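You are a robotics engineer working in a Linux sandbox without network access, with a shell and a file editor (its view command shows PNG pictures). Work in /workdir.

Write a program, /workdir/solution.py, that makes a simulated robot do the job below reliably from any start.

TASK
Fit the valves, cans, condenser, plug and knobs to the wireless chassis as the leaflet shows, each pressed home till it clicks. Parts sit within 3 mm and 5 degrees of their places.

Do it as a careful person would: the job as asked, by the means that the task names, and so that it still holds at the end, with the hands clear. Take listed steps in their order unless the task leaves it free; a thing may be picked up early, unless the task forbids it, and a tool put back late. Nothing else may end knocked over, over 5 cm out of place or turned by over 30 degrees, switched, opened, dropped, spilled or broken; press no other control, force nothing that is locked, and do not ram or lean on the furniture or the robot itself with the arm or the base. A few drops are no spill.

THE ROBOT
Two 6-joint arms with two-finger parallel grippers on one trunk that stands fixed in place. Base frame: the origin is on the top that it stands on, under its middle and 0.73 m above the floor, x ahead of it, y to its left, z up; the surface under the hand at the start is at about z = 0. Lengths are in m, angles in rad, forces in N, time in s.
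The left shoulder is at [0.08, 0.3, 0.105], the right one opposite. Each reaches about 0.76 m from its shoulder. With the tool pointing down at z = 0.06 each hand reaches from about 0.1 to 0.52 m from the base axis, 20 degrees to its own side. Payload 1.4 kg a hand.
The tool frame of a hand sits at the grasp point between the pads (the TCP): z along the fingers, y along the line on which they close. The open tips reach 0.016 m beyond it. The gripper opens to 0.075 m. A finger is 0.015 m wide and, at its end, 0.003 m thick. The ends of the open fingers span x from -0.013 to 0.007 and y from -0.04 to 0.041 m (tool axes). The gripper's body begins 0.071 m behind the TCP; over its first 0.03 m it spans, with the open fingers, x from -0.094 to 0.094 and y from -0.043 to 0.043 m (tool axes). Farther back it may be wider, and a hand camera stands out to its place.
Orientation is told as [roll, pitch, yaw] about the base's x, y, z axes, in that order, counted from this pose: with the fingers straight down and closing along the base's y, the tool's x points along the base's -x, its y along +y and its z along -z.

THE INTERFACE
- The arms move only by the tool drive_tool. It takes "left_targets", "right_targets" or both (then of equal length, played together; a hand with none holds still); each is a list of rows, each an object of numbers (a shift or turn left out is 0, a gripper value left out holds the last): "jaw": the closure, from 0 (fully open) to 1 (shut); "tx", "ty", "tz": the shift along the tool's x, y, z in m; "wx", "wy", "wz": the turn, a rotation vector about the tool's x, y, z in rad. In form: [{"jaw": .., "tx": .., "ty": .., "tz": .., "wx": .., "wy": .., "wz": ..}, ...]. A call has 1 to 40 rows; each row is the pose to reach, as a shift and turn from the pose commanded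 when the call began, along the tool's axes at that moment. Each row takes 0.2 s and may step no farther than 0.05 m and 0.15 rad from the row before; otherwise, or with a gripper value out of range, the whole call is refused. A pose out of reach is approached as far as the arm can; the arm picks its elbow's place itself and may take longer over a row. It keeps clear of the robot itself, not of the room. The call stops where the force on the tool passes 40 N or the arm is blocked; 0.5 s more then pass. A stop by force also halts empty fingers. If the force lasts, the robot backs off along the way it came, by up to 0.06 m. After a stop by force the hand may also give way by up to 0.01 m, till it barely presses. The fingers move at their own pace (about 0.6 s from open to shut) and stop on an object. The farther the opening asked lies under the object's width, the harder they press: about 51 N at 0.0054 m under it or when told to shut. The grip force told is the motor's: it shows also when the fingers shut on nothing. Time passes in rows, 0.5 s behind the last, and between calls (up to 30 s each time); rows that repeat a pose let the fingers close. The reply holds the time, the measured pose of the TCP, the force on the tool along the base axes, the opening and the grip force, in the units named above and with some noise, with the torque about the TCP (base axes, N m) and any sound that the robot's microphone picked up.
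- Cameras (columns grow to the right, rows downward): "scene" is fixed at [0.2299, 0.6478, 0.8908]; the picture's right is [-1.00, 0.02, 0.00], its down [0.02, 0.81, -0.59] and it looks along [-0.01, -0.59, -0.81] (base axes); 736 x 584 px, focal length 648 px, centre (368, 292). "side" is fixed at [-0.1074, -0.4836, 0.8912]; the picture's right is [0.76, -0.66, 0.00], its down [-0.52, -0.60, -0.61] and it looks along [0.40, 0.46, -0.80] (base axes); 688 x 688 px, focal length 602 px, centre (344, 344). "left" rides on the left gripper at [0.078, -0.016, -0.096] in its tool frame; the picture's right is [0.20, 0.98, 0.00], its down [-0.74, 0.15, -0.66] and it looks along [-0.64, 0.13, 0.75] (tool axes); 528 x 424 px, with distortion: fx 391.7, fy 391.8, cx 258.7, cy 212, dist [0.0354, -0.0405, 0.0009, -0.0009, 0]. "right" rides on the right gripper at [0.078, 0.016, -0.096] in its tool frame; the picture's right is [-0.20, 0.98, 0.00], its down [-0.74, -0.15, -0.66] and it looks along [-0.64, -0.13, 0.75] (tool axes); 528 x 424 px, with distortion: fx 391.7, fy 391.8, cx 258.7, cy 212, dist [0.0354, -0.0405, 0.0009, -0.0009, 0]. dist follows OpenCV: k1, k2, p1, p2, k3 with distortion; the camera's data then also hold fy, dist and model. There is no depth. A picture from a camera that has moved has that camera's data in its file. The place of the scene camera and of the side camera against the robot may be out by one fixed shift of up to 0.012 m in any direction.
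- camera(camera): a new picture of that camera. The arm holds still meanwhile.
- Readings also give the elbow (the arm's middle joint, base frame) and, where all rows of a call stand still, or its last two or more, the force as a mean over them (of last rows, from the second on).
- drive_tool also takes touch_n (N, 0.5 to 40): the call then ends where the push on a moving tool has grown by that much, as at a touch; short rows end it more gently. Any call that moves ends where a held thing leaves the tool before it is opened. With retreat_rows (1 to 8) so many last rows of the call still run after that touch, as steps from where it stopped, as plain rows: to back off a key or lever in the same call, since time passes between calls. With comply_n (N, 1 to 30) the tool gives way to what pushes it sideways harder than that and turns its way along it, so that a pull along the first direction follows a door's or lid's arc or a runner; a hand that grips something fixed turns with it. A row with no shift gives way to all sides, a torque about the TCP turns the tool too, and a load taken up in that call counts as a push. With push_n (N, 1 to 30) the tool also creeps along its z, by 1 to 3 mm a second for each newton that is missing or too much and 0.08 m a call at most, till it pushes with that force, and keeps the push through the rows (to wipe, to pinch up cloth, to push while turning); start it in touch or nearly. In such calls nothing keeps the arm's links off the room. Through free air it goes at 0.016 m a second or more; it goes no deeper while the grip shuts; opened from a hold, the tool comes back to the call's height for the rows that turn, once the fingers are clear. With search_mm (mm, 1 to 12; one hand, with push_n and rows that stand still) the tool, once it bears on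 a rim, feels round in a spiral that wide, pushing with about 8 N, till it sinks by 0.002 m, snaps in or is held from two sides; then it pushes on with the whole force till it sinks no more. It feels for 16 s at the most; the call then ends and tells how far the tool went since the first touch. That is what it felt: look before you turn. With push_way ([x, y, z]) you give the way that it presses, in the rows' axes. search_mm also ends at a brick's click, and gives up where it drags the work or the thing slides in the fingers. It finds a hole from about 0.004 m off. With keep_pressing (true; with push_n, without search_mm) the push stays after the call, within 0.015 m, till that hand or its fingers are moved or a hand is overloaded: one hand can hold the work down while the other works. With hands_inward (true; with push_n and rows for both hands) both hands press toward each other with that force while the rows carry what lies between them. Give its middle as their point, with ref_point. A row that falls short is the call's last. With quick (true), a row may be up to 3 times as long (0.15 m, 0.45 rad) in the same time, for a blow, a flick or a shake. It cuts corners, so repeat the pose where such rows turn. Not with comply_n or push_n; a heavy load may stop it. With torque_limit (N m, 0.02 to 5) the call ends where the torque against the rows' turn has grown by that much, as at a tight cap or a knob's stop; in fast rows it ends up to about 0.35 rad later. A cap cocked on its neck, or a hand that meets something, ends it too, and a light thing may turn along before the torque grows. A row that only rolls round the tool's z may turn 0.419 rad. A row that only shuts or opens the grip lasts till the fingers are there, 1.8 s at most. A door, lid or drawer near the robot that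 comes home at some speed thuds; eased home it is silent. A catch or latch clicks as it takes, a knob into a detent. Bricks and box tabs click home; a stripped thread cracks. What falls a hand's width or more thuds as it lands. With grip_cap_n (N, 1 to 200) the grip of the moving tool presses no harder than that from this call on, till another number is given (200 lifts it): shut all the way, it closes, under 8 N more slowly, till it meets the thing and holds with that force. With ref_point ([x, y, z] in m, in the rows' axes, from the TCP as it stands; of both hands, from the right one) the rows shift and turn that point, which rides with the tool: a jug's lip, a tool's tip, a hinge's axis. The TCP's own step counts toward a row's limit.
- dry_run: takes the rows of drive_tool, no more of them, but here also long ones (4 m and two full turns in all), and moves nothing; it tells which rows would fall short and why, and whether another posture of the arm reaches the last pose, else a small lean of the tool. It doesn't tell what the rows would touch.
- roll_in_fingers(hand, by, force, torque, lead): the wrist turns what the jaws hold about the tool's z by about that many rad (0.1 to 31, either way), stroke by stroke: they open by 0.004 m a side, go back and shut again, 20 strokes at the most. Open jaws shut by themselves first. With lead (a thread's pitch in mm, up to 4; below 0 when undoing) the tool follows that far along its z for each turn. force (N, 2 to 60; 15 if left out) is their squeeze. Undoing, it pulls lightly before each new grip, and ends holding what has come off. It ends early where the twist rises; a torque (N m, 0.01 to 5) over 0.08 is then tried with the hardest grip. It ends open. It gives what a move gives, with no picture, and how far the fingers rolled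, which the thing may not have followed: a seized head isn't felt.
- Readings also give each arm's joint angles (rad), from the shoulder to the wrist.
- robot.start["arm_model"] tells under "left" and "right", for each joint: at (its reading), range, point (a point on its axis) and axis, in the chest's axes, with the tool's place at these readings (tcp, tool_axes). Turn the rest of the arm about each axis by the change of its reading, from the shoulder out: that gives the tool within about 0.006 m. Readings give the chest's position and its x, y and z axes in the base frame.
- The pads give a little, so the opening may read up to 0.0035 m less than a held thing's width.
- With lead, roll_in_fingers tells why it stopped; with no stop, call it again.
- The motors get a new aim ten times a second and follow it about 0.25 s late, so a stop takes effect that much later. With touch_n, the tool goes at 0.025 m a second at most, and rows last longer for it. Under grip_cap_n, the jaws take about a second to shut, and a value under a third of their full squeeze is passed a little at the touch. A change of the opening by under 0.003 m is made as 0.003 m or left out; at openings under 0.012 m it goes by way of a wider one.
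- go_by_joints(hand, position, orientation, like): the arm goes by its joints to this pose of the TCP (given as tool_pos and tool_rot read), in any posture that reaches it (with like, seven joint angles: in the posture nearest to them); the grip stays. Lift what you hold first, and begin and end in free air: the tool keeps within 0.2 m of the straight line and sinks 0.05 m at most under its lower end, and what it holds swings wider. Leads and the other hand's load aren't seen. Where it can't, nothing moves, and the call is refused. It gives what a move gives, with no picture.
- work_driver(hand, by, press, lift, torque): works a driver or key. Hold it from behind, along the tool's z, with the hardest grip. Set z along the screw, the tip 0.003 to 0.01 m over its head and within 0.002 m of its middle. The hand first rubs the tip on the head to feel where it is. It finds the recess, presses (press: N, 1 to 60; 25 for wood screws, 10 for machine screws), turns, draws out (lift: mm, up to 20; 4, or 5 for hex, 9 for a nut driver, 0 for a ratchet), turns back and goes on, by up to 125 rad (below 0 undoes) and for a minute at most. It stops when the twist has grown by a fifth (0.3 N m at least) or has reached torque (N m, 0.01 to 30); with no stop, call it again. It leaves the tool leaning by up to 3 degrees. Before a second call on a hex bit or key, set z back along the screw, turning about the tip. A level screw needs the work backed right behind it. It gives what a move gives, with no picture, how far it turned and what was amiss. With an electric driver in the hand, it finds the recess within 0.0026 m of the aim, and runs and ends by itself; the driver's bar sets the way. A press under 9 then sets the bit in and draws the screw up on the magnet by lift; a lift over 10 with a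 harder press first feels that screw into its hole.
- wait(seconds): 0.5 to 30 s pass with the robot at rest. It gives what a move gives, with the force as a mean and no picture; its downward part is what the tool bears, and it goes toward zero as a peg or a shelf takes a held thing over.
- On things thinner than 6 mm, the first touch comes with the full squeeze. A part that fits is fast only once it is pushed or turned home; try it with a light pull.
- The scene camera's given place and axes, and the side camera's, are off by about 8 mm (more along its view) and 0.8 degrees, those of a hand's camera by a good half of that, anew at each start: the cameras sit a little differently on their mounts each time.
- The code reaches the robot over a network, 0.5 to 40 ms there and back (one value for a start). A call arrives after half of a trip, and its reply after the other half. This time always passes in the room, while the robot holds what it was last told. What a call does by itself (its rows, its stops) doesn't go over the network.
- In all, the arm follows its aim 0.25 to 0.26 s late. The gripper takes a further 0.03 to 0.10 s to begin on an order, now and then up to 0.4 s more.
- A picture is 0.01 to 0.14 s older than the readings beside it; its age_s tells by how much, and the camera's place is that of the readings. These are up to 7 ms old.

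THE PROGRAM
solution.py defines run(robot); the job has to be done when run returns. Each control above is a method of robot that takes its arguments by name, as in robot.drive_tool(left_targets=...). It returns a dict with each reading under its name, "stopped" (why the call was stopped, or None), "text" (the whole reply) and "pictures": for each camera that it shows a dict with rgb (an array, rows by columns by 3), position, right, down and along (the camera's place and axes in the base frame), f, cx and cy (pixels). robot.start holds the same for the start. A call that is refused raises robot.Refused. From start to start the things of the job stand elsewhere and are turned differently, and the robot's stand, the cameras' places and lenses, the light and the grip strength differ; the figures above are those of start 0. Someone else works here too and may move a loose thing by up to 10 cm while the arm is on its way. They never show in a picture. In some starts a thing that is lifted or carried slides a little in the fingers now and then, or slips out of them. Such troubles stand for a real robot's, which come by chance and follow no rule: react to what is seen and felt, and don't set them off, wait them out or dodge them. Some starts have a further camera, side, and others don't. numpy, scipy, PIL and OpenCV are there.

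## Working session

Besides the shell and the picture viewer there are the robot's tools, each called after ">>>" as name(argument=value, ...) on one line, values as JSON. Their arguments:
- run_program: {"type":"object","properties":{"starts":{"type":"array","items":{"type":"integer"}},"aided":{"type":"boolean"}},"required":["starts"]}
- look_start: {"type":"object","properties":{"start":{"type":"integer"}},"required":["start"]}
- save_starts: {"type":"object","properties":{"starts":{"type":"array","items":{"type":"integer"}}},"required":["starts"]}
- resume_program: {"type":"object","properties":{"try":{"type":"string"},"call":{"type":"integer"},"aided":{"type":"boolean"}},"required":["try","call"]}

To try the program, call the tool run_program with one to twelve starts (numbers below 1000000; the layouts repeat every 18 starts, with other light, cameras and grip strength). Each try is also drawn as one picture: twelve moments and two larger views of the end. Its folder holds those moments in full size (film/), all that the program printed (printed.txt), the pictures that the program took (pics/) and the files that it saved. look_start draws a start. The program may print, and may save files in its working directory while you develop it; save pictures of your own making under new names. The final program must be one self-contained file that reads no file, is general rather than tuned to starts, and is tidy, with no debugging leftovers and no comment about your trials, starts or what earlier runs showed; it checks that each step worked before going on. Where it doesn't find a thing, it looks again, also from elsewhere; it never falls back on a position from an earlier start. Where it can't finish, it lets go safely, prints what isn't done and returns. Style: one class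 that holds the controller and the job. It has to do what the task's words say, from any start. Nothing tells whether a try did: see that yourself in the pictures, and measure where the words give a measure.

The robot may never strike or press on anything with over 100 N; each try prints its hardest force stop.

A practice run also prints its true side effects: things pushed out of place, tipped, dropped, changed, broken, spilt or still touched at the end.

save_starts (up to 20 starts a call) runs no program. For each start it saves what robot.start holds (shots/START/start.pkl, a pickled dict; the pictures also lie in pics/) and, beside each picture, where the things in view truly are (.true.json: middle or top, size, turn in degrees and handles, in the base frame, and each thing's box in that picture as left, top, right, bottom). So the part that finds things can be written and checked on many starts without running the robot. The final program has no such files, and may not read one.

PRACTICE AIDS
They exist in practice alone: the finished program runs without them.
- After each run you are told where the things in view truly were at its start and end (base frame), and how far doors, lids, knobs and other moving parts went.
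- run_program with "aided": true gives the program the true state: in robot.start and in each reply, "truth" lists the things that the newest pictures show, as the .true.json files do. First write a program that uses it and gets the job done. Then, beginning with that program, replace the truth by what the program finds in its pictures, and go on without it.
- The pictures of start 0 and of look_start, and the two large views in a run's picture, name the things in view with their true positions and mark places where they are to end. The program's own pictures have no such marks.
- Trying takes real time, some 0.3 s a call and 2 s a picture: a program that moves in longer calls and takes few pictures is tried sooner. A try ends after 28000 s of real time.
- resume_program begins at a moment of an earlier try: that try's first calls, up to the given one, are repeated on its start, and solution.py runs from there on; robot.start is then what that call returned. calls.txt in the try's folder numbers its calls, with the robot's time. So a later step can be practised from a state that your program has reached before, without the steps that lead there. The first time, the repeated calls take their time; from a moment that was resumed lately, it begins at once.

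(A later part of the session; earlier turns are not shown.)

```bash
cd /workdir; cat src/a_base.py
```

```text
"""Fits the cans, condenser, valves, plug and knobs to the wireless chassis, in the leaflet's order.

The chassis is a known shape, so each hand camera is calibrated on it, together with its arm. Parts
are found by colour and outline in several views. A lying part is passed from one hand to the other
to bring it upright. It is lined up with its place by eye, and pressed till it clicks.
"""
import functools
import itertools
from types import SimpleNamespace as Record

import cv2
import numpy as np
from scipy import ndimage
from scipy.optimize import least_squares
from scipy.sparse.csgraph import dijkstra
from scipy.spatial import ConvexHull
from scipy.spatial.distance import cdist
from scipy.spatial.transform import Rotation

MM = 0.001
SIDES = {"left": 1, "right": -1}
OTHER = {"left": "right", "right": "left"}
CORNERS = np.array(list(itertools.product((-1, 1), repeat=3)))


# ---- Poses are 4 x 4 matrices; these helpers take whole arrays of them ----

def shift(x=0.0, y=0.0, z=0.0):
    offset = np.stack(np.broadcast_arrays(x, y, z), -1)
    pose = np.tile(np.eye(4), offset.shape[:-1] + (1, 1))
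    pose[..., :3, 3] = offset
    return pose


def turn(axis, angle):
    i, j = {"x": (1, 2), "y": (2, 0), "z": (0, 1)}[axis]
    pose = np.tile(np.eye(4), np.shape(angle) + (1, 1))
    pose[..., i, i] = pose[..., j, j] = np.cos(angle)
    pose[..., j, i] = np.sin(angle)
    pose[..., i, j] = -np.sin(angle)
    return pose


def inverse(pose):
    result = np.zeros_like(pose)
    result[..., :3, :3] = np.swapaxes(pose[..., :3, :3], -1, -2)
    result[..., :3, 3:] = -result[..., :3, :3] @ pose[..., :3, 3:]
    result[..., 3, 3] = 1
    return result


def place(pose, points):
    return points @ np.swapaxes(pose[..., :3, :3], -1, -2) + pose[..., None, :3, 3]


def from_vector(vector):
    """The pose given by a shift and a rotation vector."""
    pose = shift(*np.moveaxis(vector[..., :3], -1, 0))
    pose[..., :3, :3] = Rotation.from_rotvec(vector[..., 3:]).as_matrix()
    return pose


def to_vector(pose):
    return np.concatenate([pose[..., :3, 3], Rotation.from_matrix(pose[..., :3, :3]).as_rotvec()], -1)


def along(axis):
    """A turn that takes z to this axis by the shortest way."""
    heading = np.arctan2(axis[..., 1], axis[..., 0])
    return turn("z", heading) @ turn("y", np.arccos(np.clip(axis[..., 2], -1, 1))) @ turn("z", -heading)


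def origin_of(pose):
    return shift(*np.moveaxis(pose[..., :3, 3], -1, 0))


def camera_pose(picture):
    pose = shift(*picture["position"])
    pose[:3, :3] = Rotation.from_matrix(np.c_[picture["right"], picture["down"], picture["along"]]).as_matrix()
    return pose


def tool_reading(reply, hand):
    pose = shift(*reply[hand + "_tool_pos"])
    pose[:3, :3] = Rotation.from_euler("xyz", reply[hand + "_tool_rot"]).as_matrix()
    return pose @ turn("y", np.pi)


def grid(*axes):
    return [values.ravel() for values in np.meshgrid(*axes, indexing="ij")]


def norm(vectors):
    return np.linalg.norm(vectors, axis=-1)


def unit(vectors):
    return vectors / (norm(vectors)[..., None] + 1e-12)


def circle_of(count):
    return np.arange(count) * 2 * np.pi / count


# ---- The arms. Joints: swing, shoulder, elbow, wrist pitch, wrist yaw, roll ----

DOWN = turn("y", np.pi)
UPPER_ARM, FOREARM, FOREARM_BEND, WRIST_LINK = 0.264, 0.25224, 0.24017, 0.0741
SHOULDER = np.array([0.02, 0.105])
WRIST_TO_TCP = shift(0.044, 0, 0.1662)
JOINT_LOW = np.array([-2.4, -1.53, 0.035, -1.536, -1.536, -2.059])
JOINT_HIGH = np.array([2.4, 2.059, 3.054, 1.536, 1.536, 2.059])
FRICTION = np.array([5, 15, 16, 17, 12, 10]) * 1e-3      # rad by which a joint stops short
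PLAY = np.array([3, 0.3, 0.5, 1, 1.3, 1.4]) * 1e-3       # rad by which a link trails its motor
STIFFNESS = np.array([80, 80, 80, 10, 10, 10.0])         # N m / rad
JOINT_REACH = np.array([0.42, 0.42, 0.4, 0.26, 0.19, 0.13])  # m that the gripper goes for a rad, at most
ERROR_SPREAD = np.array([16, 12, 12, 45, 30, 40, 4, 4, 5, 6, 5, 5, 4, 4, 4, 8, 15, 6]) * 1e-3
SIGHTING_POINT = shift(z=0.12)
BERTH, FAR = 0.02, 0.035                                 # the gap kept in free air; gaps are told up to FAR


def arm_base(hand):
    return shift(0.06, 0.3 * SIDES[hand], 0)


def rest_posture(hand):
    return np.array([0.45 * SIDES[hand], -0.3, 1.35, 1.3, 0, 0])


def arm_frames(joints):
    """Frames of the upper arm, forearm, wrist link and tool, counted from the arm's base."""
    swing, shoulder, elbow, pitch, yaw, roll = np.moveaxis(joints, -1, 0)
    upper = turn("z", swing) @ shift(SHOULDER[0], 0, SHOULDER[1]) @ turn("y", shoulder)
    fore = upper @ shift(z=UPPER_ARM) @ turn("y", elbow - FOREARM_BEND)
    wrist = fore @ shift(z=FOREARM) @ turn("y", pitch + FOREARM_BEND) @ shift(z=WRIST_LINK)
    return upper, fore, wrist, wrist @ turn("x", -yaw) @ turn("z", roll) @ WRIST_TO_TCP


def solve_joints(tool):
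    """Joints for a tool pose counted from the arm's base, and their distance from any limit."""
    wrist = tool @ inverse(WRIST_TO_TCP)
    swing = np.arctan2(wrist[..., 1, 3], wrist[..., 0, 3])
    wrist = turn("z", -swing) @ wrist
    yaw = np.arcsin(np.clip(wrist[..., 1, 2], -1, 1))
    lean = np.pi + np.arctan2(-wrist[..., 0, 2], -wrist[..., 2, 2])
    rolled = turn("x", yaw) @ turn("y", -lean) @ wrist
    out = wrist[..., 0, 3] - WRIST_LINK * np.sin(lean) - SHOULDER[0]
    up = wrist[..., 2, 3] - WRIST_LINK * np.cos(lean) - SHOULDER[1]
    stretch = (out ** 2 + up ** 2 - UPPER_ARM ** 2 - FOREARM ** 2) / (2 * UPPER_ARM * FOREARM)
    bend = np.arccos(np.clip(stretch, -1, 1))
    shoulder = np.arctan2(out, up) - np.arctan2(FOREARM * np.sin(bend), UPPER_ARM + FOREARM * np.cos(bend))
    elbow = bend + FOREARM_BEND
    joints = np.stack([swing, shoulder, elbow, lean - shoulder - elbow, yaw,
                       np.arctan2(rolled[..., 1, 0], rolled[..., 0, 0])], -1)
    margin = np.minimum(joints - JOINT_LOW, JOINT_HIGH - joints).min(-1)
    return joints, np.minimum(margin, (bend - 0.35) / 2)


def jacobian(joints):
    """How the tool shifts and turns with each joint, in the base's axes."""
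    tool, moved = arm_frames(joints)[3], arm_frames(joints + 1e-5 * np.eye(6))[3]
    return np.c_[moved[:, :3, 3] - tool[:3, 3], to_vector(moved @ inverse(tool))[:, 3:]].T / 1e-5


# ---- Shapes: convex pieces, each of one colour, and edges drawn on them. Sizes are given in mm ----

# Logarithms of a tone's red and blue against its green and of its lightness, then how far its
# strength, hue and lightness stray.
COLOURS = {
    "table": (-0.055, -0.05, -0.55, 0.012, 0.012, 0.2), "wood": (0.116, -0.168, -0.47, 0.032, 0.013, 0.2),
    "deck": (0, -0.015, -0.45, 0.025, 0.013, 0.28), "paper": (0.01, -0.015, -0.2, 0.025, 0.013, 0.2),
    "steel": (0.01, -0.01, -0.4, 0.05, 0.014, 0.28), "glass": (0, -0.003, -0.43, 0.027, 0.013, 0.15),
    "grey": (0, 0.023, -0.5, 0.022, 0.013, 0.17), "black": (0.04, -0.015, -0.92, 0.05, 0.028, 0.2),
    "cream": (0.031, -0.09, -0.2, 0.032, 0.015, 0.16), "gold": (0.113, -0.45, -0.55, 0.085, 0.028, 0.2),
    "copper": (0.19, -0.214, -0.64, 0.065, 0.022, 0.19), "brown": (0.2, -0.11, -0.88, 0.085, 0.03, 0.25),
    "red": (0.47, -0.042, -0.6, 0.09, 0.035, 0.2), "green": (-0.33, -0.2, -0.62, 0.11, 0.035, 0.2),
    "blue": (-0.2, 0.25, -0.56, 0.08, 0.03, 0.2), "other": (0.1, -0.1, -0.6, 0.25, 0.2, 0.4),
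}


def turned(profile, at=(0, 0), sides=32):
    """The corners of a piece of revolution, from its (radius, height) pairs."""
    angle = circle_of(sides)
    return MM * np.vstack([np.c_[at[0] + radius * np.cos(angle), at[1] + radius * np.sin(angle),
                                 np.full(sides, height)] for radius, height in profile])


def block(xs, ys, zs):
    return MM * np.array(list(itertools.product(xs, ys, zs)), float)


def ring_edge(radius, height, at=(0, 0), count=40):
    """Points on an edge, each with the edge's direction."""
    angle = circle_of(count)
    return np.c_[turned([(radius, height)], at, count), -np.sin(angle), np.cos(angle), np.zeros(count)]


def flat_edge(xs, ys, height, spacing):
    edges, corners = [], np.array([(xs[i], ys[j], height) for i, j in ((0, 0), (1, 0), (1, 1), (0, 1))], float)
    for start, end in zip(corners, np.roll(corners, -1, 0)):
        count = max(2, round(norm(end - start) / spacing))
        share = (np.arange(count)[:, None] + 0.8) / (count + 0.6)
        edges.append(np.c_[MM * (start + share * (end - start)), np.tile(unit(end - start), (count, 1))])
    return np.vstack(edges)


def piece(colour, corners, fillet=0, outlined=True):
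    """Its faces tell what it hides; its box or cylinder, with rounded edges, tells what it touches."""
    low, high = corners.min(0), corners.max(0)
    faces = ConvexHull(corners[::2] if len(corners) >= 64 else corners).equations
    faces = faces[np.unique(np.round(faces * [20, 20, 20, 1000]), axis=0, return_index=True)[1]]
    return Record(colour=list(COLOURS).index(colour), corners=corners, faces=faces, outlined=outlined,
                  round=len(corners) > 8, centre=(low + high) / 2, half=(high - low) / 2, fillet=fillet * MM)


def make_shape(pieces, edges=(), **facts):
    corners = np.vstack([each.corners for each in pieces])
    low, high = corners.min(0), corners.max(0)
    facts.setdefault("round", False)
    return Record(pieces=pieces, edges=np.vstack(edges) if len(edges) else np.zeros((0, 6)),
                  bounds=Record(centre=(low + high) / 2, half=(high - low) / 2, round=False, fillet=0), **facts)


def gap_to(solid, points):
    """How far points lie outside a piece's box or cylinder."""
    offset = np.abs(points - solid.centre)
    if solid.round:
        beyond = np.stack([np.hypot(offset[..., 0], offset[..., 1]), offset[..., 2]], -1) - solid.half[1:]
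    else:
        beyond = offset - solid.half
    beyond += solid.fillet
    return norm(np.maximum(beyond, 0)) + np.minimum(beyond.max(-1), 0) - solid.fillet


def valve_shape(radius, length, base, bulb):
    dome = [(radius * np.cos(angle), length - radius * (1 - np.sin(angle))) for angle in np.radians([0, 40, 72, 89])]
    return make_shape([piece(base, turned([(11.7, 0), (12.6, 1), (12.6, 20)])),
                       piece(bulb, turned([(12, 20), (radius, 33.5)] + dome), fillet=0.8 * radius)],
                      length=length * MM, round=True, sides=[[(12.6, 0), (12.6, 20), (12.6, 22), (radius, 33.5)] + dome])


def knob_shape(radius, cap, colour):
    return make_shape([piece(colour, turned([(radius - 1, 0), (radius, 15.5), (radius - 3, 19)]), fillet=2),
                       piece("gold", turned([(cap, 17), (cap, 19.7)]), outlined=False)], [ring_edge(cap, 19.4, count=24)],
                      length=20 * MM, round=True, sides=[[(radius, 0), (radius, 16), (radius - 3, 20)]])


def chassis_shape():
    pieces = [piece("deck", block((-150, 150), (-95, 95), (35, 40)), outlined=False),
              piece("black", block((-150, 150), (-95, 95), (0, 36)), outlined=False),
              piece("black", block((75.3, 139.7), (46.6, 81.4), (40, 80))),
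              piece("copper", block((91.5, 123.5), (39, 89), (48, 72))),
              piece("copper", block((98.2, 131.8), (-72.8, -55.2), (40, 50.7))),
              piece("steel", turned([(18.7, 40), (18.7, 50.7)], (25, 63)))]
    edges = [flat_edge((-149.4, 149.4), (-94.6, 94.6), 40, 4.5), ring_edge(15.3, 50.7, (25, 63)),
             flat_edge((92.2, 122.8), (57.7, 70.3), 80, 2.5),
             ring_edge(1.9, 50.7, (107.5, -64), 8), ring_edge(1.9, 50.7, (122.5, -64), 8)]
    for x in (-120, -60, 0, 60, 120):
        pieces.append(piece("brown", turned([(17.5, 40), (17.5, 50.9)], (x, 0))))
        edges += [ring_edge(13.1, 50.9, (x, 0)), flat_edge((x - 15, x + 15), (-26, -20), 40, 2.5)]
    for x in (-115, -45):
        pieces += [piece("copper", turned([(15.9, 40), (15.9, 44.4)], (x, 63))),
                   piece("copper", turned([(6.5, 44.4), (6.5, 75.4)], (x, 63), 16))]
        pieces += [piece("copper", turned([(7, z - 2.5), (9, z), (7, z + 2.5)], (x, 63), 16)) for z in (56.6, 70.6)]
    for x in (-110, -35, 40):
        pieces += [piece("gold", turned([(6.9, 40), (6.9, 45.8)], (x, -64), 16)),
                   piece("steel", turned([(2.9, 45.8), (2.9, 57)], (x, -64), 12))]
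    return make_shape(pieces, edges)


def board_shape(half_width, fittings, edges=()):
    board = piece("wood", block((-half_width, half_width), (-110, 110), (0, 10)), outlined=False)
    return make_shape([board] + fittings, [flat_edge((-half_width, half_width), (-110, 110), 10, 4.5), *edges])


HOLDERS = [(-42, -75), (42, -75), (0, 0), (-42, 75), (42, 75)]
FIXTURES = {
    "chassis": chassis_shape(),
    "valve board": board_shape(80, [piece("wood", turned([(18, 10), (18, 19)], at)) for at in HOLDERS],
                               [ring_edge(14, 19, at) for at in HOLDERS]),
    "knob board": board_shape(95, [piece("copper", block((43.2, 76.8), (-8.8, 8.8), (10, 20.7)))]),
    "leaflet": make_shape([piece("paper", block((-211, 211), (0, 303), (-4, 0)), outlined=False),
                           piece("paper", np.vstack([block((-211, 211), (0, 303), [-4]), block((-211, 211), [100], [-175])]),
                                 outlined=False)], [flat_edge((-211, 211), (3, 303), 0, 6)]),
}
LEAFLET_SLOPE = np.radians(60)
ARM_FOOT = make_shape([piece("black", block((-36, 36), (-100, 100), (0, 20))),
                       piece("black", turned([(45, 20), (45, 140)]), fillet=10)])
CAMERA_POLE = make_shape([piece("black", turned([(55, 0), (55, 90)])), piece("black", turned([(30, 90), (30, 900)]))])

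# sides: the (half width, height) pairs that the fingers meet, closing along the part's y and, if that differs, its x.
SHAPES = {
    "can": make_shape([piece("steel", turned([(19, 0), (19, 50), (17, 52)]))],
                      [ring_edge(16.5, 0), ring_edge(17, 52), ring_edge(4, 52, count=10)],
                      length=52 * MM, round=True, sides=[[(19, 0), (19, 50), (17, 52)]]),
    "condenser": make_shape([piece("steel", turned([(14, 0), (15, 1), (15, 12)])),
                             piece("blue", turned([(15.1, 12), (15.1, 55)])),
                             piece("steel", turned([(15, 55), (15, 58), (13, 60)]))], [ring_edge(13, 60)],
                            length=60 * MM, round=True, sides=[[(15, 0), (15, 58), (13, 60)]]),
    "red valve": valve_shape(16, 78, "black", "red"),
    "gold valve": valve_shape(17, 86, "black", "gold"),
    "grey valve": valve_shape(15, 68, "black", "grey"),
    "slim glass valve": valve_shape(14.5, 88, "cream", "glass"),
    "fat glass valve": valve_shape(20, 80, "green", "glass"),
    "plug": make_shape([piece("black", block((-7, 7), (-14, 14), (10, 30)))]
                       + [piece("gold", turned([(1.2, 0), (1.9, 1.5), (1.9, 10)], (0, y), 12)) for y in (-7.5, 7.5)],
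                       length=30 * MM, sides=[[(0, 9), (half, 10), (half, 30)] for half in (14, 7)]),
    "brown knob": knob_shape(13.5, 6, "brown"),
    "cream knob": knob_shape(19, 8.5, "cream"),
}

# The leaflet's steps: the part, where its foot ends on the chassis, and the height of its foot
# where it enters that place and where it clears it.
STEPS = [
    ("can", (-115, 63, 40), 45, 76), ("can", (-45, 63, 40), 45, 76),
    ("condenser", (25, 63, 40), 51, 51),
    ("red valve", (-120, 0, 42), 51, 51), ("gold valve", (-60, 0, 42), 51, 51), ("grey valve", (0, 0, 42), 51, 51),
    ("slim glass valve", (60, 0, 42), 51, 51), ("fat glass valve", (120, 0, 42), 51, 51),
    ("plug", (115, -64, 41), 51, 51),
    ("brown knob", (-110, -64, 46), 58, 58), ("cream knob", (-35, -64, 46), 58, 58),
    ("brown knob", (40, -64, 46), 58, 58),
]

# ---- The gripper, in the tool's frame, and the arm's links ----

FULL_OPENING = 0.075
# Sections of a finger: (z, back x, front x, thickness).
FINGER = MM * np.array([(-68, -94, 18, 26), (-56, -93, 17, 26), (-47, -66, 15, 21), (-36, -48, 13, 16.5),
                        (-15, -29, 9, 9.5), (0, -17, 7, 6), (15.5, -4, 4, 3)])


def finger_section(z):
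    return [np.interp(z, FINGER[:, 0], FINGER[:, column]) for column in (1, 2, 3)]


def finger_marks(heights, spacing):
    """Points over both fingers, closer together toward the tips: x, side, whether outside, thickness, z."""
    marks = []
    for z in MM * np.array(heights):
        back, front, thick = finger_section(z)
        xs = np.linspace(back, front, 2 + int((front - back) / MM / (spacing if z > -12 * MM else 2 * spacing)))
        marks += [(x, side, outside, thick, z) for x in xs for outside in (0, 1) for side in (-1, 1)]
    return np.array(marks).T


FINE_MARKS = finger_marks([15.5, 10, 4, -3, -11, -20, -30, -42, -56], 10)
COARSE_MARKS = finger_marks([15.5, 0, -18, -38, -56], 20)


def finger_balls(opening, marks=COARSE_MARKS, swept=0.0):
    """The fingers at each opening, as balls of no size; their outsides lie farther out by what they sweep."""
    x, side, outside, thick, z = marks
    y = side * (np.asarray(opening)[..., None] / 2 + outside * (thick + swept))
    return np.stack(np.broadcast_arrays(x, y, z, 0.0), -1)


def finger_pieces(opening):
    return [piece("black", np.array([(x, side * (opening / 2 + y), z) for z, back, front, thick in FINGER[k:k + 2]
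                                     for x in (back, front) for y in (0, thick)]))
            for side in (-1, 1) for k in range(len(FINGER) - 1)]


def palm_balls(hand):
    """Balls (x, y, z, radius) that fill the palm, its motors and the camera on its rod."""
    aside = -17 * SIDES[hand]
    balls = [(x, y, -73, 15) for x in np.linspace(-82, 6, 6) for y in np.linspace(-31, 31, 4)]
    balls += [(-44, 0, z, 32) for z in (-105, -130, -155, -175)] + [(-82, y, -98, 16) for y in (-20, 0, 20)]
    balls += [(x, aside * (x + 20) / 105, -112, 9) for x in (0, 15, 30, 45, 60)] + [(86, aside, -106, 21)]
    return MM * np.array(balls, float)


PALM = [piece("black", corners, fillet) for corners, fillet in (
    (block((-97, 21), (-46, 46), (-88, -57)), 4), (turned([(33, -205), (33, -80)], (-44, 0)), 0),
    (block((-20, 105), (-34, 34), (-126, -88)), 10))]


def gap_to_gripper(balls, opening, swept):
    """The least gap between each set of balls, given in the tool's frame, and the gripper."""
    x, y, z, radius = np.moveaxis(balls, -1, 0)
    back, front, thick = finger_section(z)
    aside = np.abs(y) - opening[..., None] / 2
    beyond = np.stack([np.maximum(0.75 * (back - x), x - front), np.maximum(-aside, aside - thick - swept),
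                       np.maximum(z - FINGER[-1, 0], FINGER[0, 0] - z)], -1)
    gaps = norm(np.maximum(beyond, 0)) + np.minimum(beyond.max(-1), 0)
    return (np.min([gaps] + [gap_to(each, balls[..., :3]) for each in PALM], 0) - radius).min(-1)


def part_balls(shape):
    return np.array([(*corner, 0) for each in shape.pieces for corner in each.corners[::4 if each.round else 1]])


def place_balls(pose, balls):
    centres = place(pose, balls[..., :3])
    return np.concatenate([centres, np.broadcast_to(balls[..., 3:], centres.shape[:-1] + (1,))], -1)


def gap_between(balls, others):
    """The least gap between two sets of balls, for each of a row of postures."""
    apart = balls[..., :3] @ np.swapaxes(-2 * others[..., :3], -1, -2)
    apart += (balls[..., :3] ** 2).sum(-1)[..., None] + (others[..., :3] ** 2).sum(-1)[..., None, :]
    return (np.sqrt(np.maximum(apart, 0)) - balls[..., 3:] - others[..., None, :, 3]).min((-1, -2))


# Balls that fill the upper arm, forearm and wrist link, in their own frames.
LINK_BALLS = [MM * np.array(balls, float) for balls in (
    [(0, 0, z, 38) for z in range(0, 240, 34)] + [(0, 0, 264, 50)],
    [(x, 0, z, 36) for x, z in ((35, 25), (55, 55), (45, 90), (36, 125), (26, 160), (16, 195), (8, 225))]
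    + [(0, y, 252, 36) for y in (-15, 15)],
    [(-x, 0, z, 38) for x, z in ((55, -5), (72, -5), (55, -25))])]
```

```bash
cd /workdir; cat src/b_vision.py src/b_xgrips.py
```

```text
# ---- Pictures. A thing is a shape at a pose; a view is a picture with its camera ----

COARSE = 3   # colours and depths are kept for squares of so many pixels


def straighten(picture):
    """The lens and the undistorted picture, as square roots so that edges in shade count too."""
    lens = np.array([[picture["f"], 0, picture["cx"]], [0, picture["fy"], picture["cy"]], [0, 0, 1]])
    maps = cv2.initUndistortRectifyMap(lens, np.array(picture["dist"]), None, lens, picture["rgb"].shape[1::-1],
                                       cv2.CV_32FC1)
    tone = np.sqrt(picture["rgb"].astype(np.float32) / 255 + 0.01)
    tone = cv2.remap(tone, *maps, cv2.INTER_LINEAR, borderMode=cv2.BORDER_REPLICATE)
    return lens, cv2.GaussianBlur(tone, (0, 0), 0.5)


def project(view, points):
    local = (points - view.camera[:3, 3]) @ view.camera[:3, :3]
    return local[..., :2] / np.maximum(local[..., 2:], 0.01) * view.lens.diagonal()[:2] + view.lens[:2, 2]


def rays_of(view, rows, columns):
    """The rays through coarse pixels, each as long as it takes to get a metre deeper."""
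    pixels = COARSE * np.c_[columns, rows] + (COARSE - 1) / 2
    return np.c_[(pixels - view.lens[:2, 2]) / view.lens.diagonal()[:2], np.ones(len(rows))] @ view.camera[:3, :3].T


def solids_of(pieces, pose):
    """Each piece as its faces and a ball round it, in the base's frame."""
    back = inverse(pose)
    return [(each.faces @ back, pose[:3, :3] @ each.centre + pose[:3, 3], norm(each.half)) for each in pieces]


def ball_solids(balls):
    ways = unit(np.array([way for way in itertools.product((-1, 0, 1), repeat=3) if any(way)], float))
    return [(np.c_[ways, -ways @ ball[:3] - ball[3]], ball[:3], 1.15 * ball[3]) for ball in balls]


def in_front_of(thing, view, solids):
    """The solids that may hide some of a thing."""
    eye = view.camera[:3, 3]
    offsets = np.array([place(thing.pose, thing.shape.bounds.centre)[0]] + [centre for _, centre, _ in solids]) - eye
    radii, ranges = np.array([norm(thing.shape.bounds.half) + 0.015] + [radius for *_, radius in solids]), norm(offsets)
    spans = np.where(radii < ranges, np.arcsin(np.minimum(radii / ranges, 1)), np.pi)
    apart = np.arccos(np.clip(unit(offsets) @ unit(offsets[0]), -1, 1))
    near = (apart < spans + spans[0]) & (ranges - radii < ranges[0] + radii[0])
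    return [solids[k] for k in np.flatnonzero(near[1:])]


def first_hit(eye, rays, solids):
    """After how many of its own lengths each ray first meets a solid, and which one."""
    reach, which, ways = np.full(len(rays), np.inf), np.full(len(rays), -1), unit(rays)
    for index, (faces, centre, radius) in enumerate(solids):
        offset = centre - eye
        tangent = offset @ offset - radius ** 2
        near = np.flatnonzero(ways @ offset > (np.sqrt(tangent) if tangent > 0 else -1))
        if len(near):
            slope = rays[near] @ faces[:, :3].T + 1e-12
            crossing = -(faces[:, :3] @ eye + faces[:, 3] + 0.0004) / slope
            enter = np.where(slope < 0, crossing, 0).max(1)
            hit = (enter < np.where(slope > 0, crossing, np.inf).min(1)) & (enter < reach[near])
            reach[near[hit]], which[near[hit]] = enter[hit], index
    return reach, which


def shows(view, points):
    """Whether points lie in the picture and before any of the robot."""
    pixels, depths = project(view, points), (points - view.camera[:3, 3]) @ view.camera[:3, 2]
    column, row = np.moveaxis(np.int32(np.clip(pixels / COARSE, 0, np.subtract(view.depth.shape[::-1], 1))), -1, 0)
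    inside = ((pixels > 4) & (pixels < np.subtract(view.tone.shape[1::-1], 4))).all(-1)
    return inside & (depths > 0.02) & (depths < view.depth[row, column])


def outline(view, shape, pose, solids=(), spacing=3.0):
    """The points of a thing's outlines and edges that the view shows, their pixels and normals."""
    eye, ahead = view.camera[:3, 3], view.camera[:3, 2]
    points, ways = [place(pose, shape.edges[:, :3])], [shape.edges[:, 3:] @ pose[:3, :3].T]
    for each in shape.pieces:
        corners = place(pose, each.corners)
        if each.outlined and ((corners - eye) @ ahead).min() > 0.02:
            pixels = project(view, corners)
            start = cv2.convexHull(pixels.astype(np.float32), returnPoints=False)[:, 0]
            end = np.roll(start, -1)
            run = np.r_[0, np.cumsum(norm(pixels[end] - pixels[start]) + 1e-9)]
            at = np.arange(0.5, run[-1], spacing)
            side = np.searchsorted(run, at) - 1
            ways.append(corners[end[side]] - corners[start[side]])
            points.append(corners[start[side]] + ways[-1] * ((at - run[side]) / np.diff(run)[side])[:, None])
    points, ways = np.vstack(points), unit(np.vstack(ways))
    shown = shows(view, points)
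    shown[shown] = first_hit(eye, points[shown] - eye, [*solids, *solids_of(shape.pieces, pose)])[0] >= 1
    points, ways = points[shown], ways[shown]
    pixels = project(view, points)
    return points, pixels, unit(project(view, points + 1e-4 * ways) - pixels)[:, ::-1] * (1, -1)


def edges_across(view, pixels, normals, reach):
    """The offsets and strengths of the picture's edges along each normal."""
    steps, colours = np.arange(-reach - 1, reach + 1.01, 0.5), 0
    for aside in (-1.2, 0, 1.2):
        line = (pixels + aside * normals[:, ::-1] * (1, -1))[:, None] + steps[:, None] * normals[:, None]
        colours = colours + cv2.remap(view.tone, line.astype(np.float32), None, cv2.INTER_LINEAR,
                                      borderMode=cv2.BORDER_REPLICATE)
    change = norm(colours[:, 3:] - colours[:, :-3]) / 4.5
    before, here, after = change[:, :-2], change[:, 1:-1], change[:, 2:]
    peak = (here > before) & (here >= after) & (here > 0.006)
    offsets = steps[1:-4] + 0.75 + 0.25 * (before - after) / np.minimum(before - 2 * here + after, -1e-9)
    strengths = peak * here ** 2 / (here ** 2 + 0.02 ** 2)
    best = np.argsort(-strengths, axis=1)[:, :max(4, int(reach))]
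    return np.take_along_axis(offsets * peak, best, 1), np.take_along_axis(strengths, best, 1)


def fit(views, thing, pivot, spread, blurs=(5, 3, 2, 1.5), play=(0.0007, 0.003), others=()):
    """Moves a thing till its outlines lie on the pictures' edges.

    It shifts along and turns about the pivot's axes, as far as the spread makes likely. Each view
    may disagree with the rest by some play. The match is the share of the outline that was found.
    """
    back, slack = inverse(pivot), np.diag(np.repeat(play, 3) ** 2)
    prior, move, own = np.diag(1 / np.array(spread, float) ** 2), np.zeros(6), np.zeros((len(views), 6))
    solids = [solid for other in others for solid in solids_of(other.shape.pieces, other.pose)]
    blockers = [in_front_of(thing, view, solids) for view in views]
    for blur in blurs:
        traces = []
        for view, solids, at in zip(views, blockers, own):
            points, pixels, normals = outline(view, thing.shape, pivot @ from_vector(at) @ back @ thing.pose, solids)
            if len(points) < 8:
                points, pixels, normals = np.zeros((1, 3)), np.full((1, 2), -99.0), np.zeros((1, 2))
            local = place(inverse(view.camera), points)
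            pull = np.c_[normals, -(normals * local[:, :2]).sum(1) / local[:, 2]] * view.lens[0, 0] / local[:, 2:]
            pull = pull @ view.camera[:3, :3].T @ pivot[:3, :3]
            slopes = np.c_[pull, np.cross(place(back, points) - at[:3], pull)]
            offsets, strengths = edges_across(view, pixels, normals, 3 * blur)
            traces.append((slopes, offsets + (slopes @ at)[:, None], strengths))
        for _ in range(6):
            sums, found = [], []
            for (slopes, offsets, strengths), at in zip(traces, own):
                weights = strengths * np.exp(-0.5 * ((offsets - (slopes @ at)[:, None]) / blur) ** 2)
                total = weights.sum(1)
                found.append(total / (total + 0.25))
                weighted = slopes.T * found[-1] / (1 + blur ** 2)
                sums.append((weighted @ slopes, weighted @ ((weights * offsets).sum(1) / (total + 1e-12))))
            damped = [np.linalg.solve(np.eye(6) + matrix @ slack, np.c_[matrix, vector]) for matrix, vector in sums]
            move = np.linalg.solve(prior + sum(damped)[:, :6], sum(damped)[:, 6])
            own = np.array([move + slack @ (both[:, 6] - both[:, :6] @ move) for both in damped])
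    found = np.concatenate(found)
    return Record(pose=pivot @ from_vector(move) @ back @ thing.pose, match=found.mean() / 0.8, count=len(found),
                  information=sum(damped)[:, :6], move=move)


def edge_ways(tone, blur):
    """The way that edges run at each pixel, as cosine and sine of twice their normal's angle."""
    across, down = cv2.Sobel(tone, -1, 1, 0) / 8, cv2.Sobel(tone, -1, 0, 1) / 8
    xx, xy, yy = (across * across).sum(2), (across * down).sum(2), (down * down).sum(2)
    return cv2.GaussianBlur(np.dstack([xx - yy, 2 * xy]) / (xx + yy + 0.015 ** 2)[..., None], (0, 0), blur)


def slide_onto(view, thing, reach):
    """A thing's pose, swung about the camera till its outlines lie about on the picture's edges."""
    _, pixels, normals = outline(view, thing.shape, thing.pose, spacing=6)
    margin = reach + 40
    ways, centre, best = np.pad(edge_ways(view.tone, 2), ((margin, margin),) * 2 + ((0, 0),)), view.lens[:2, 2], None
    for roll in np.radians(np.arange(-6, 7, 2)) * reach / 50:
        rolled = turn("z", roll)[:2, :2]
        spots = np.round((pixels - centre) @ rolled.T + centre).astype(int) + margin
        score = np.zeros((reach + 1, reach + 1), np.float32)
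        for (x, y), (u, v) in zip(spots, normals @ rolled.T):
            score += ways[y - reach:y + reach + 1:2, x - reach:x + reach + 1:2] @ np.float32([u * u - v * v, 2 * u * v])
        if best is None or score.max() > best[0]:
            row, column = np.unravel_index(score.argmax(), score.shape)
            best = score.max(), roll, np.array([2 * row - reach, reach - 2 * column]) / view.lens[0, 0]
    return view.camera @ from_vector(np.r_[0, 0, 0, -best[2], 0]) @ turn("z", best[1]) @ inverse(view.camera) @ thing.pose


# ---- Grips. A grip is the tool's pose in the part's frame ----

SWEEP = 0.003        # the least that each finger stands off a part before it closes
APPROACH = 0.055     # the hand comes to a grip in a straight line from so far back
LIFT = 0.05
PASSING_COST = 1.5


def tightness(gap, wanted, least):
    """A cost that grows as a gap falls under what is wanted, and has no end under the least."""
    return np.where(gap < least, np.inf, np.maximum(1 - gap / wanted, 0) ** 2)


def judge_grips(shape, poses):
    """The opening of each grip, and a cost for how little of the part the pads hold."""
    heights = np.arange(0.5, shape.length / MM, 1.0)
    halves = MM * np.array([np.interp(heights, *np.transpose(side)[::-1]) for side in shape.sides])
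    halves = halves[(np.abs(poses[:, 0, 1]) > 0.7) * (len(halves) - 1)]
    x, _, z = np.moveaxis(place(inverse(poses), MM * heights[:, None] * (0, 0, 1)), -1, 0)
    back, front, _ = finger_section(z)
    inset = np.minimum(np.minimum(x - back, front - x), FINGER[-1, 0] - z)
    half = (halves * (inset > -0.002)).max(1)
    held = ((inset > 0.0015) & (x > -0.012) & (z > -0.018) & (halves > half[:, None] - 0.0005)).sum(1)
    palm = np.min([gap_to(each, place(inverse(poses), part_balls(shape)[:, :3])).min(-1) for each in PALM], 0)
    return 2 * half, 2 * tightness(held * (half > 0), 18, 5) + tightness(palm, 0.015, 0.006)


@functools.cache
def grips_of(name):
    """All sound grips of a part, but for its spin. Slant is the angle between tool and part, nought from the top."""
    shape = SHAPES[name]
    height, slant, depth, spin = grid(np.arange(0.002, shape.length, 0.003 if shape.length < 0.04 else 0.005),
                                      np.radians(np.arange(-180, 180, 10)), (0, -0.004, -0.008, -0.011),
                                      np.pi / 2 * np.arange(len(shape.sides)))
    poses = shift(z=height) @ turn("z", spin) @ DOWN @ turn("y", -slant) @ shift(z=depth)
    widths, costs = judge_grips(shape, poses)
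    sound = np.isfinite(costs) & ((np.abs(np.sin(slant)) > 0.4) | (depth == 0) | (shape.length < 0.04))
    return grip_table(shape, poses[sound])


def grip_table(shape, poses):
    widths, costs = judge_grips(shape, poses)
    return Record(poses=poses, widths=widths, costs=costs, slants=np.arctan2(-poses[:, 2, 0], -poses[:, 2, 2]))


def spins_of(shape, count):
    """Turns about a part's axis that leave it as it was."""
    return turn("z", circle_of(count if shape.round else 2))


def spread_out(grips, costs, count):
    """The cheapest grips that differ from each other."""
    marks, costs, chosen = place(grips.poses, np.array([(0, 0, 0), (0.02, 0, -0.03)])), costs.copy(), []
    while len(chosen) < count and np.isfinite(costs.min()):
        chosen.append(costs.argmin())
        apart = norm(marks - marks[chosen[-1]]).max(1)
        costs += np.where(apart < 0.003, np.inf, 0.5 * np.exp(-(apart / 0.012) ** 2))
    return np.array(chosen, int)


def gap_in_passing(giver, first, second, first_widths, second_widths):
    """The least gap between two grippers with these poses in one frame."""
    gaps = []
    for hand, pose, own, other in ((giver, inverse(second) @ first, first_widths, second_widths),
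                                   (OTHER[giver], inverse(first) @ second, second_widths, first_widths)):
        balls = [place_balls(pose, each) for each in (finger_balls(own, FINE_MARKS, SWEEP), palm_balls(hand)[::2])]
        gaps.append(gap_to_gripper(np.float32(np.concatenate(balls, -2)), np.float32(other), SWEEP))
    return np.minimum(*gaps)
```

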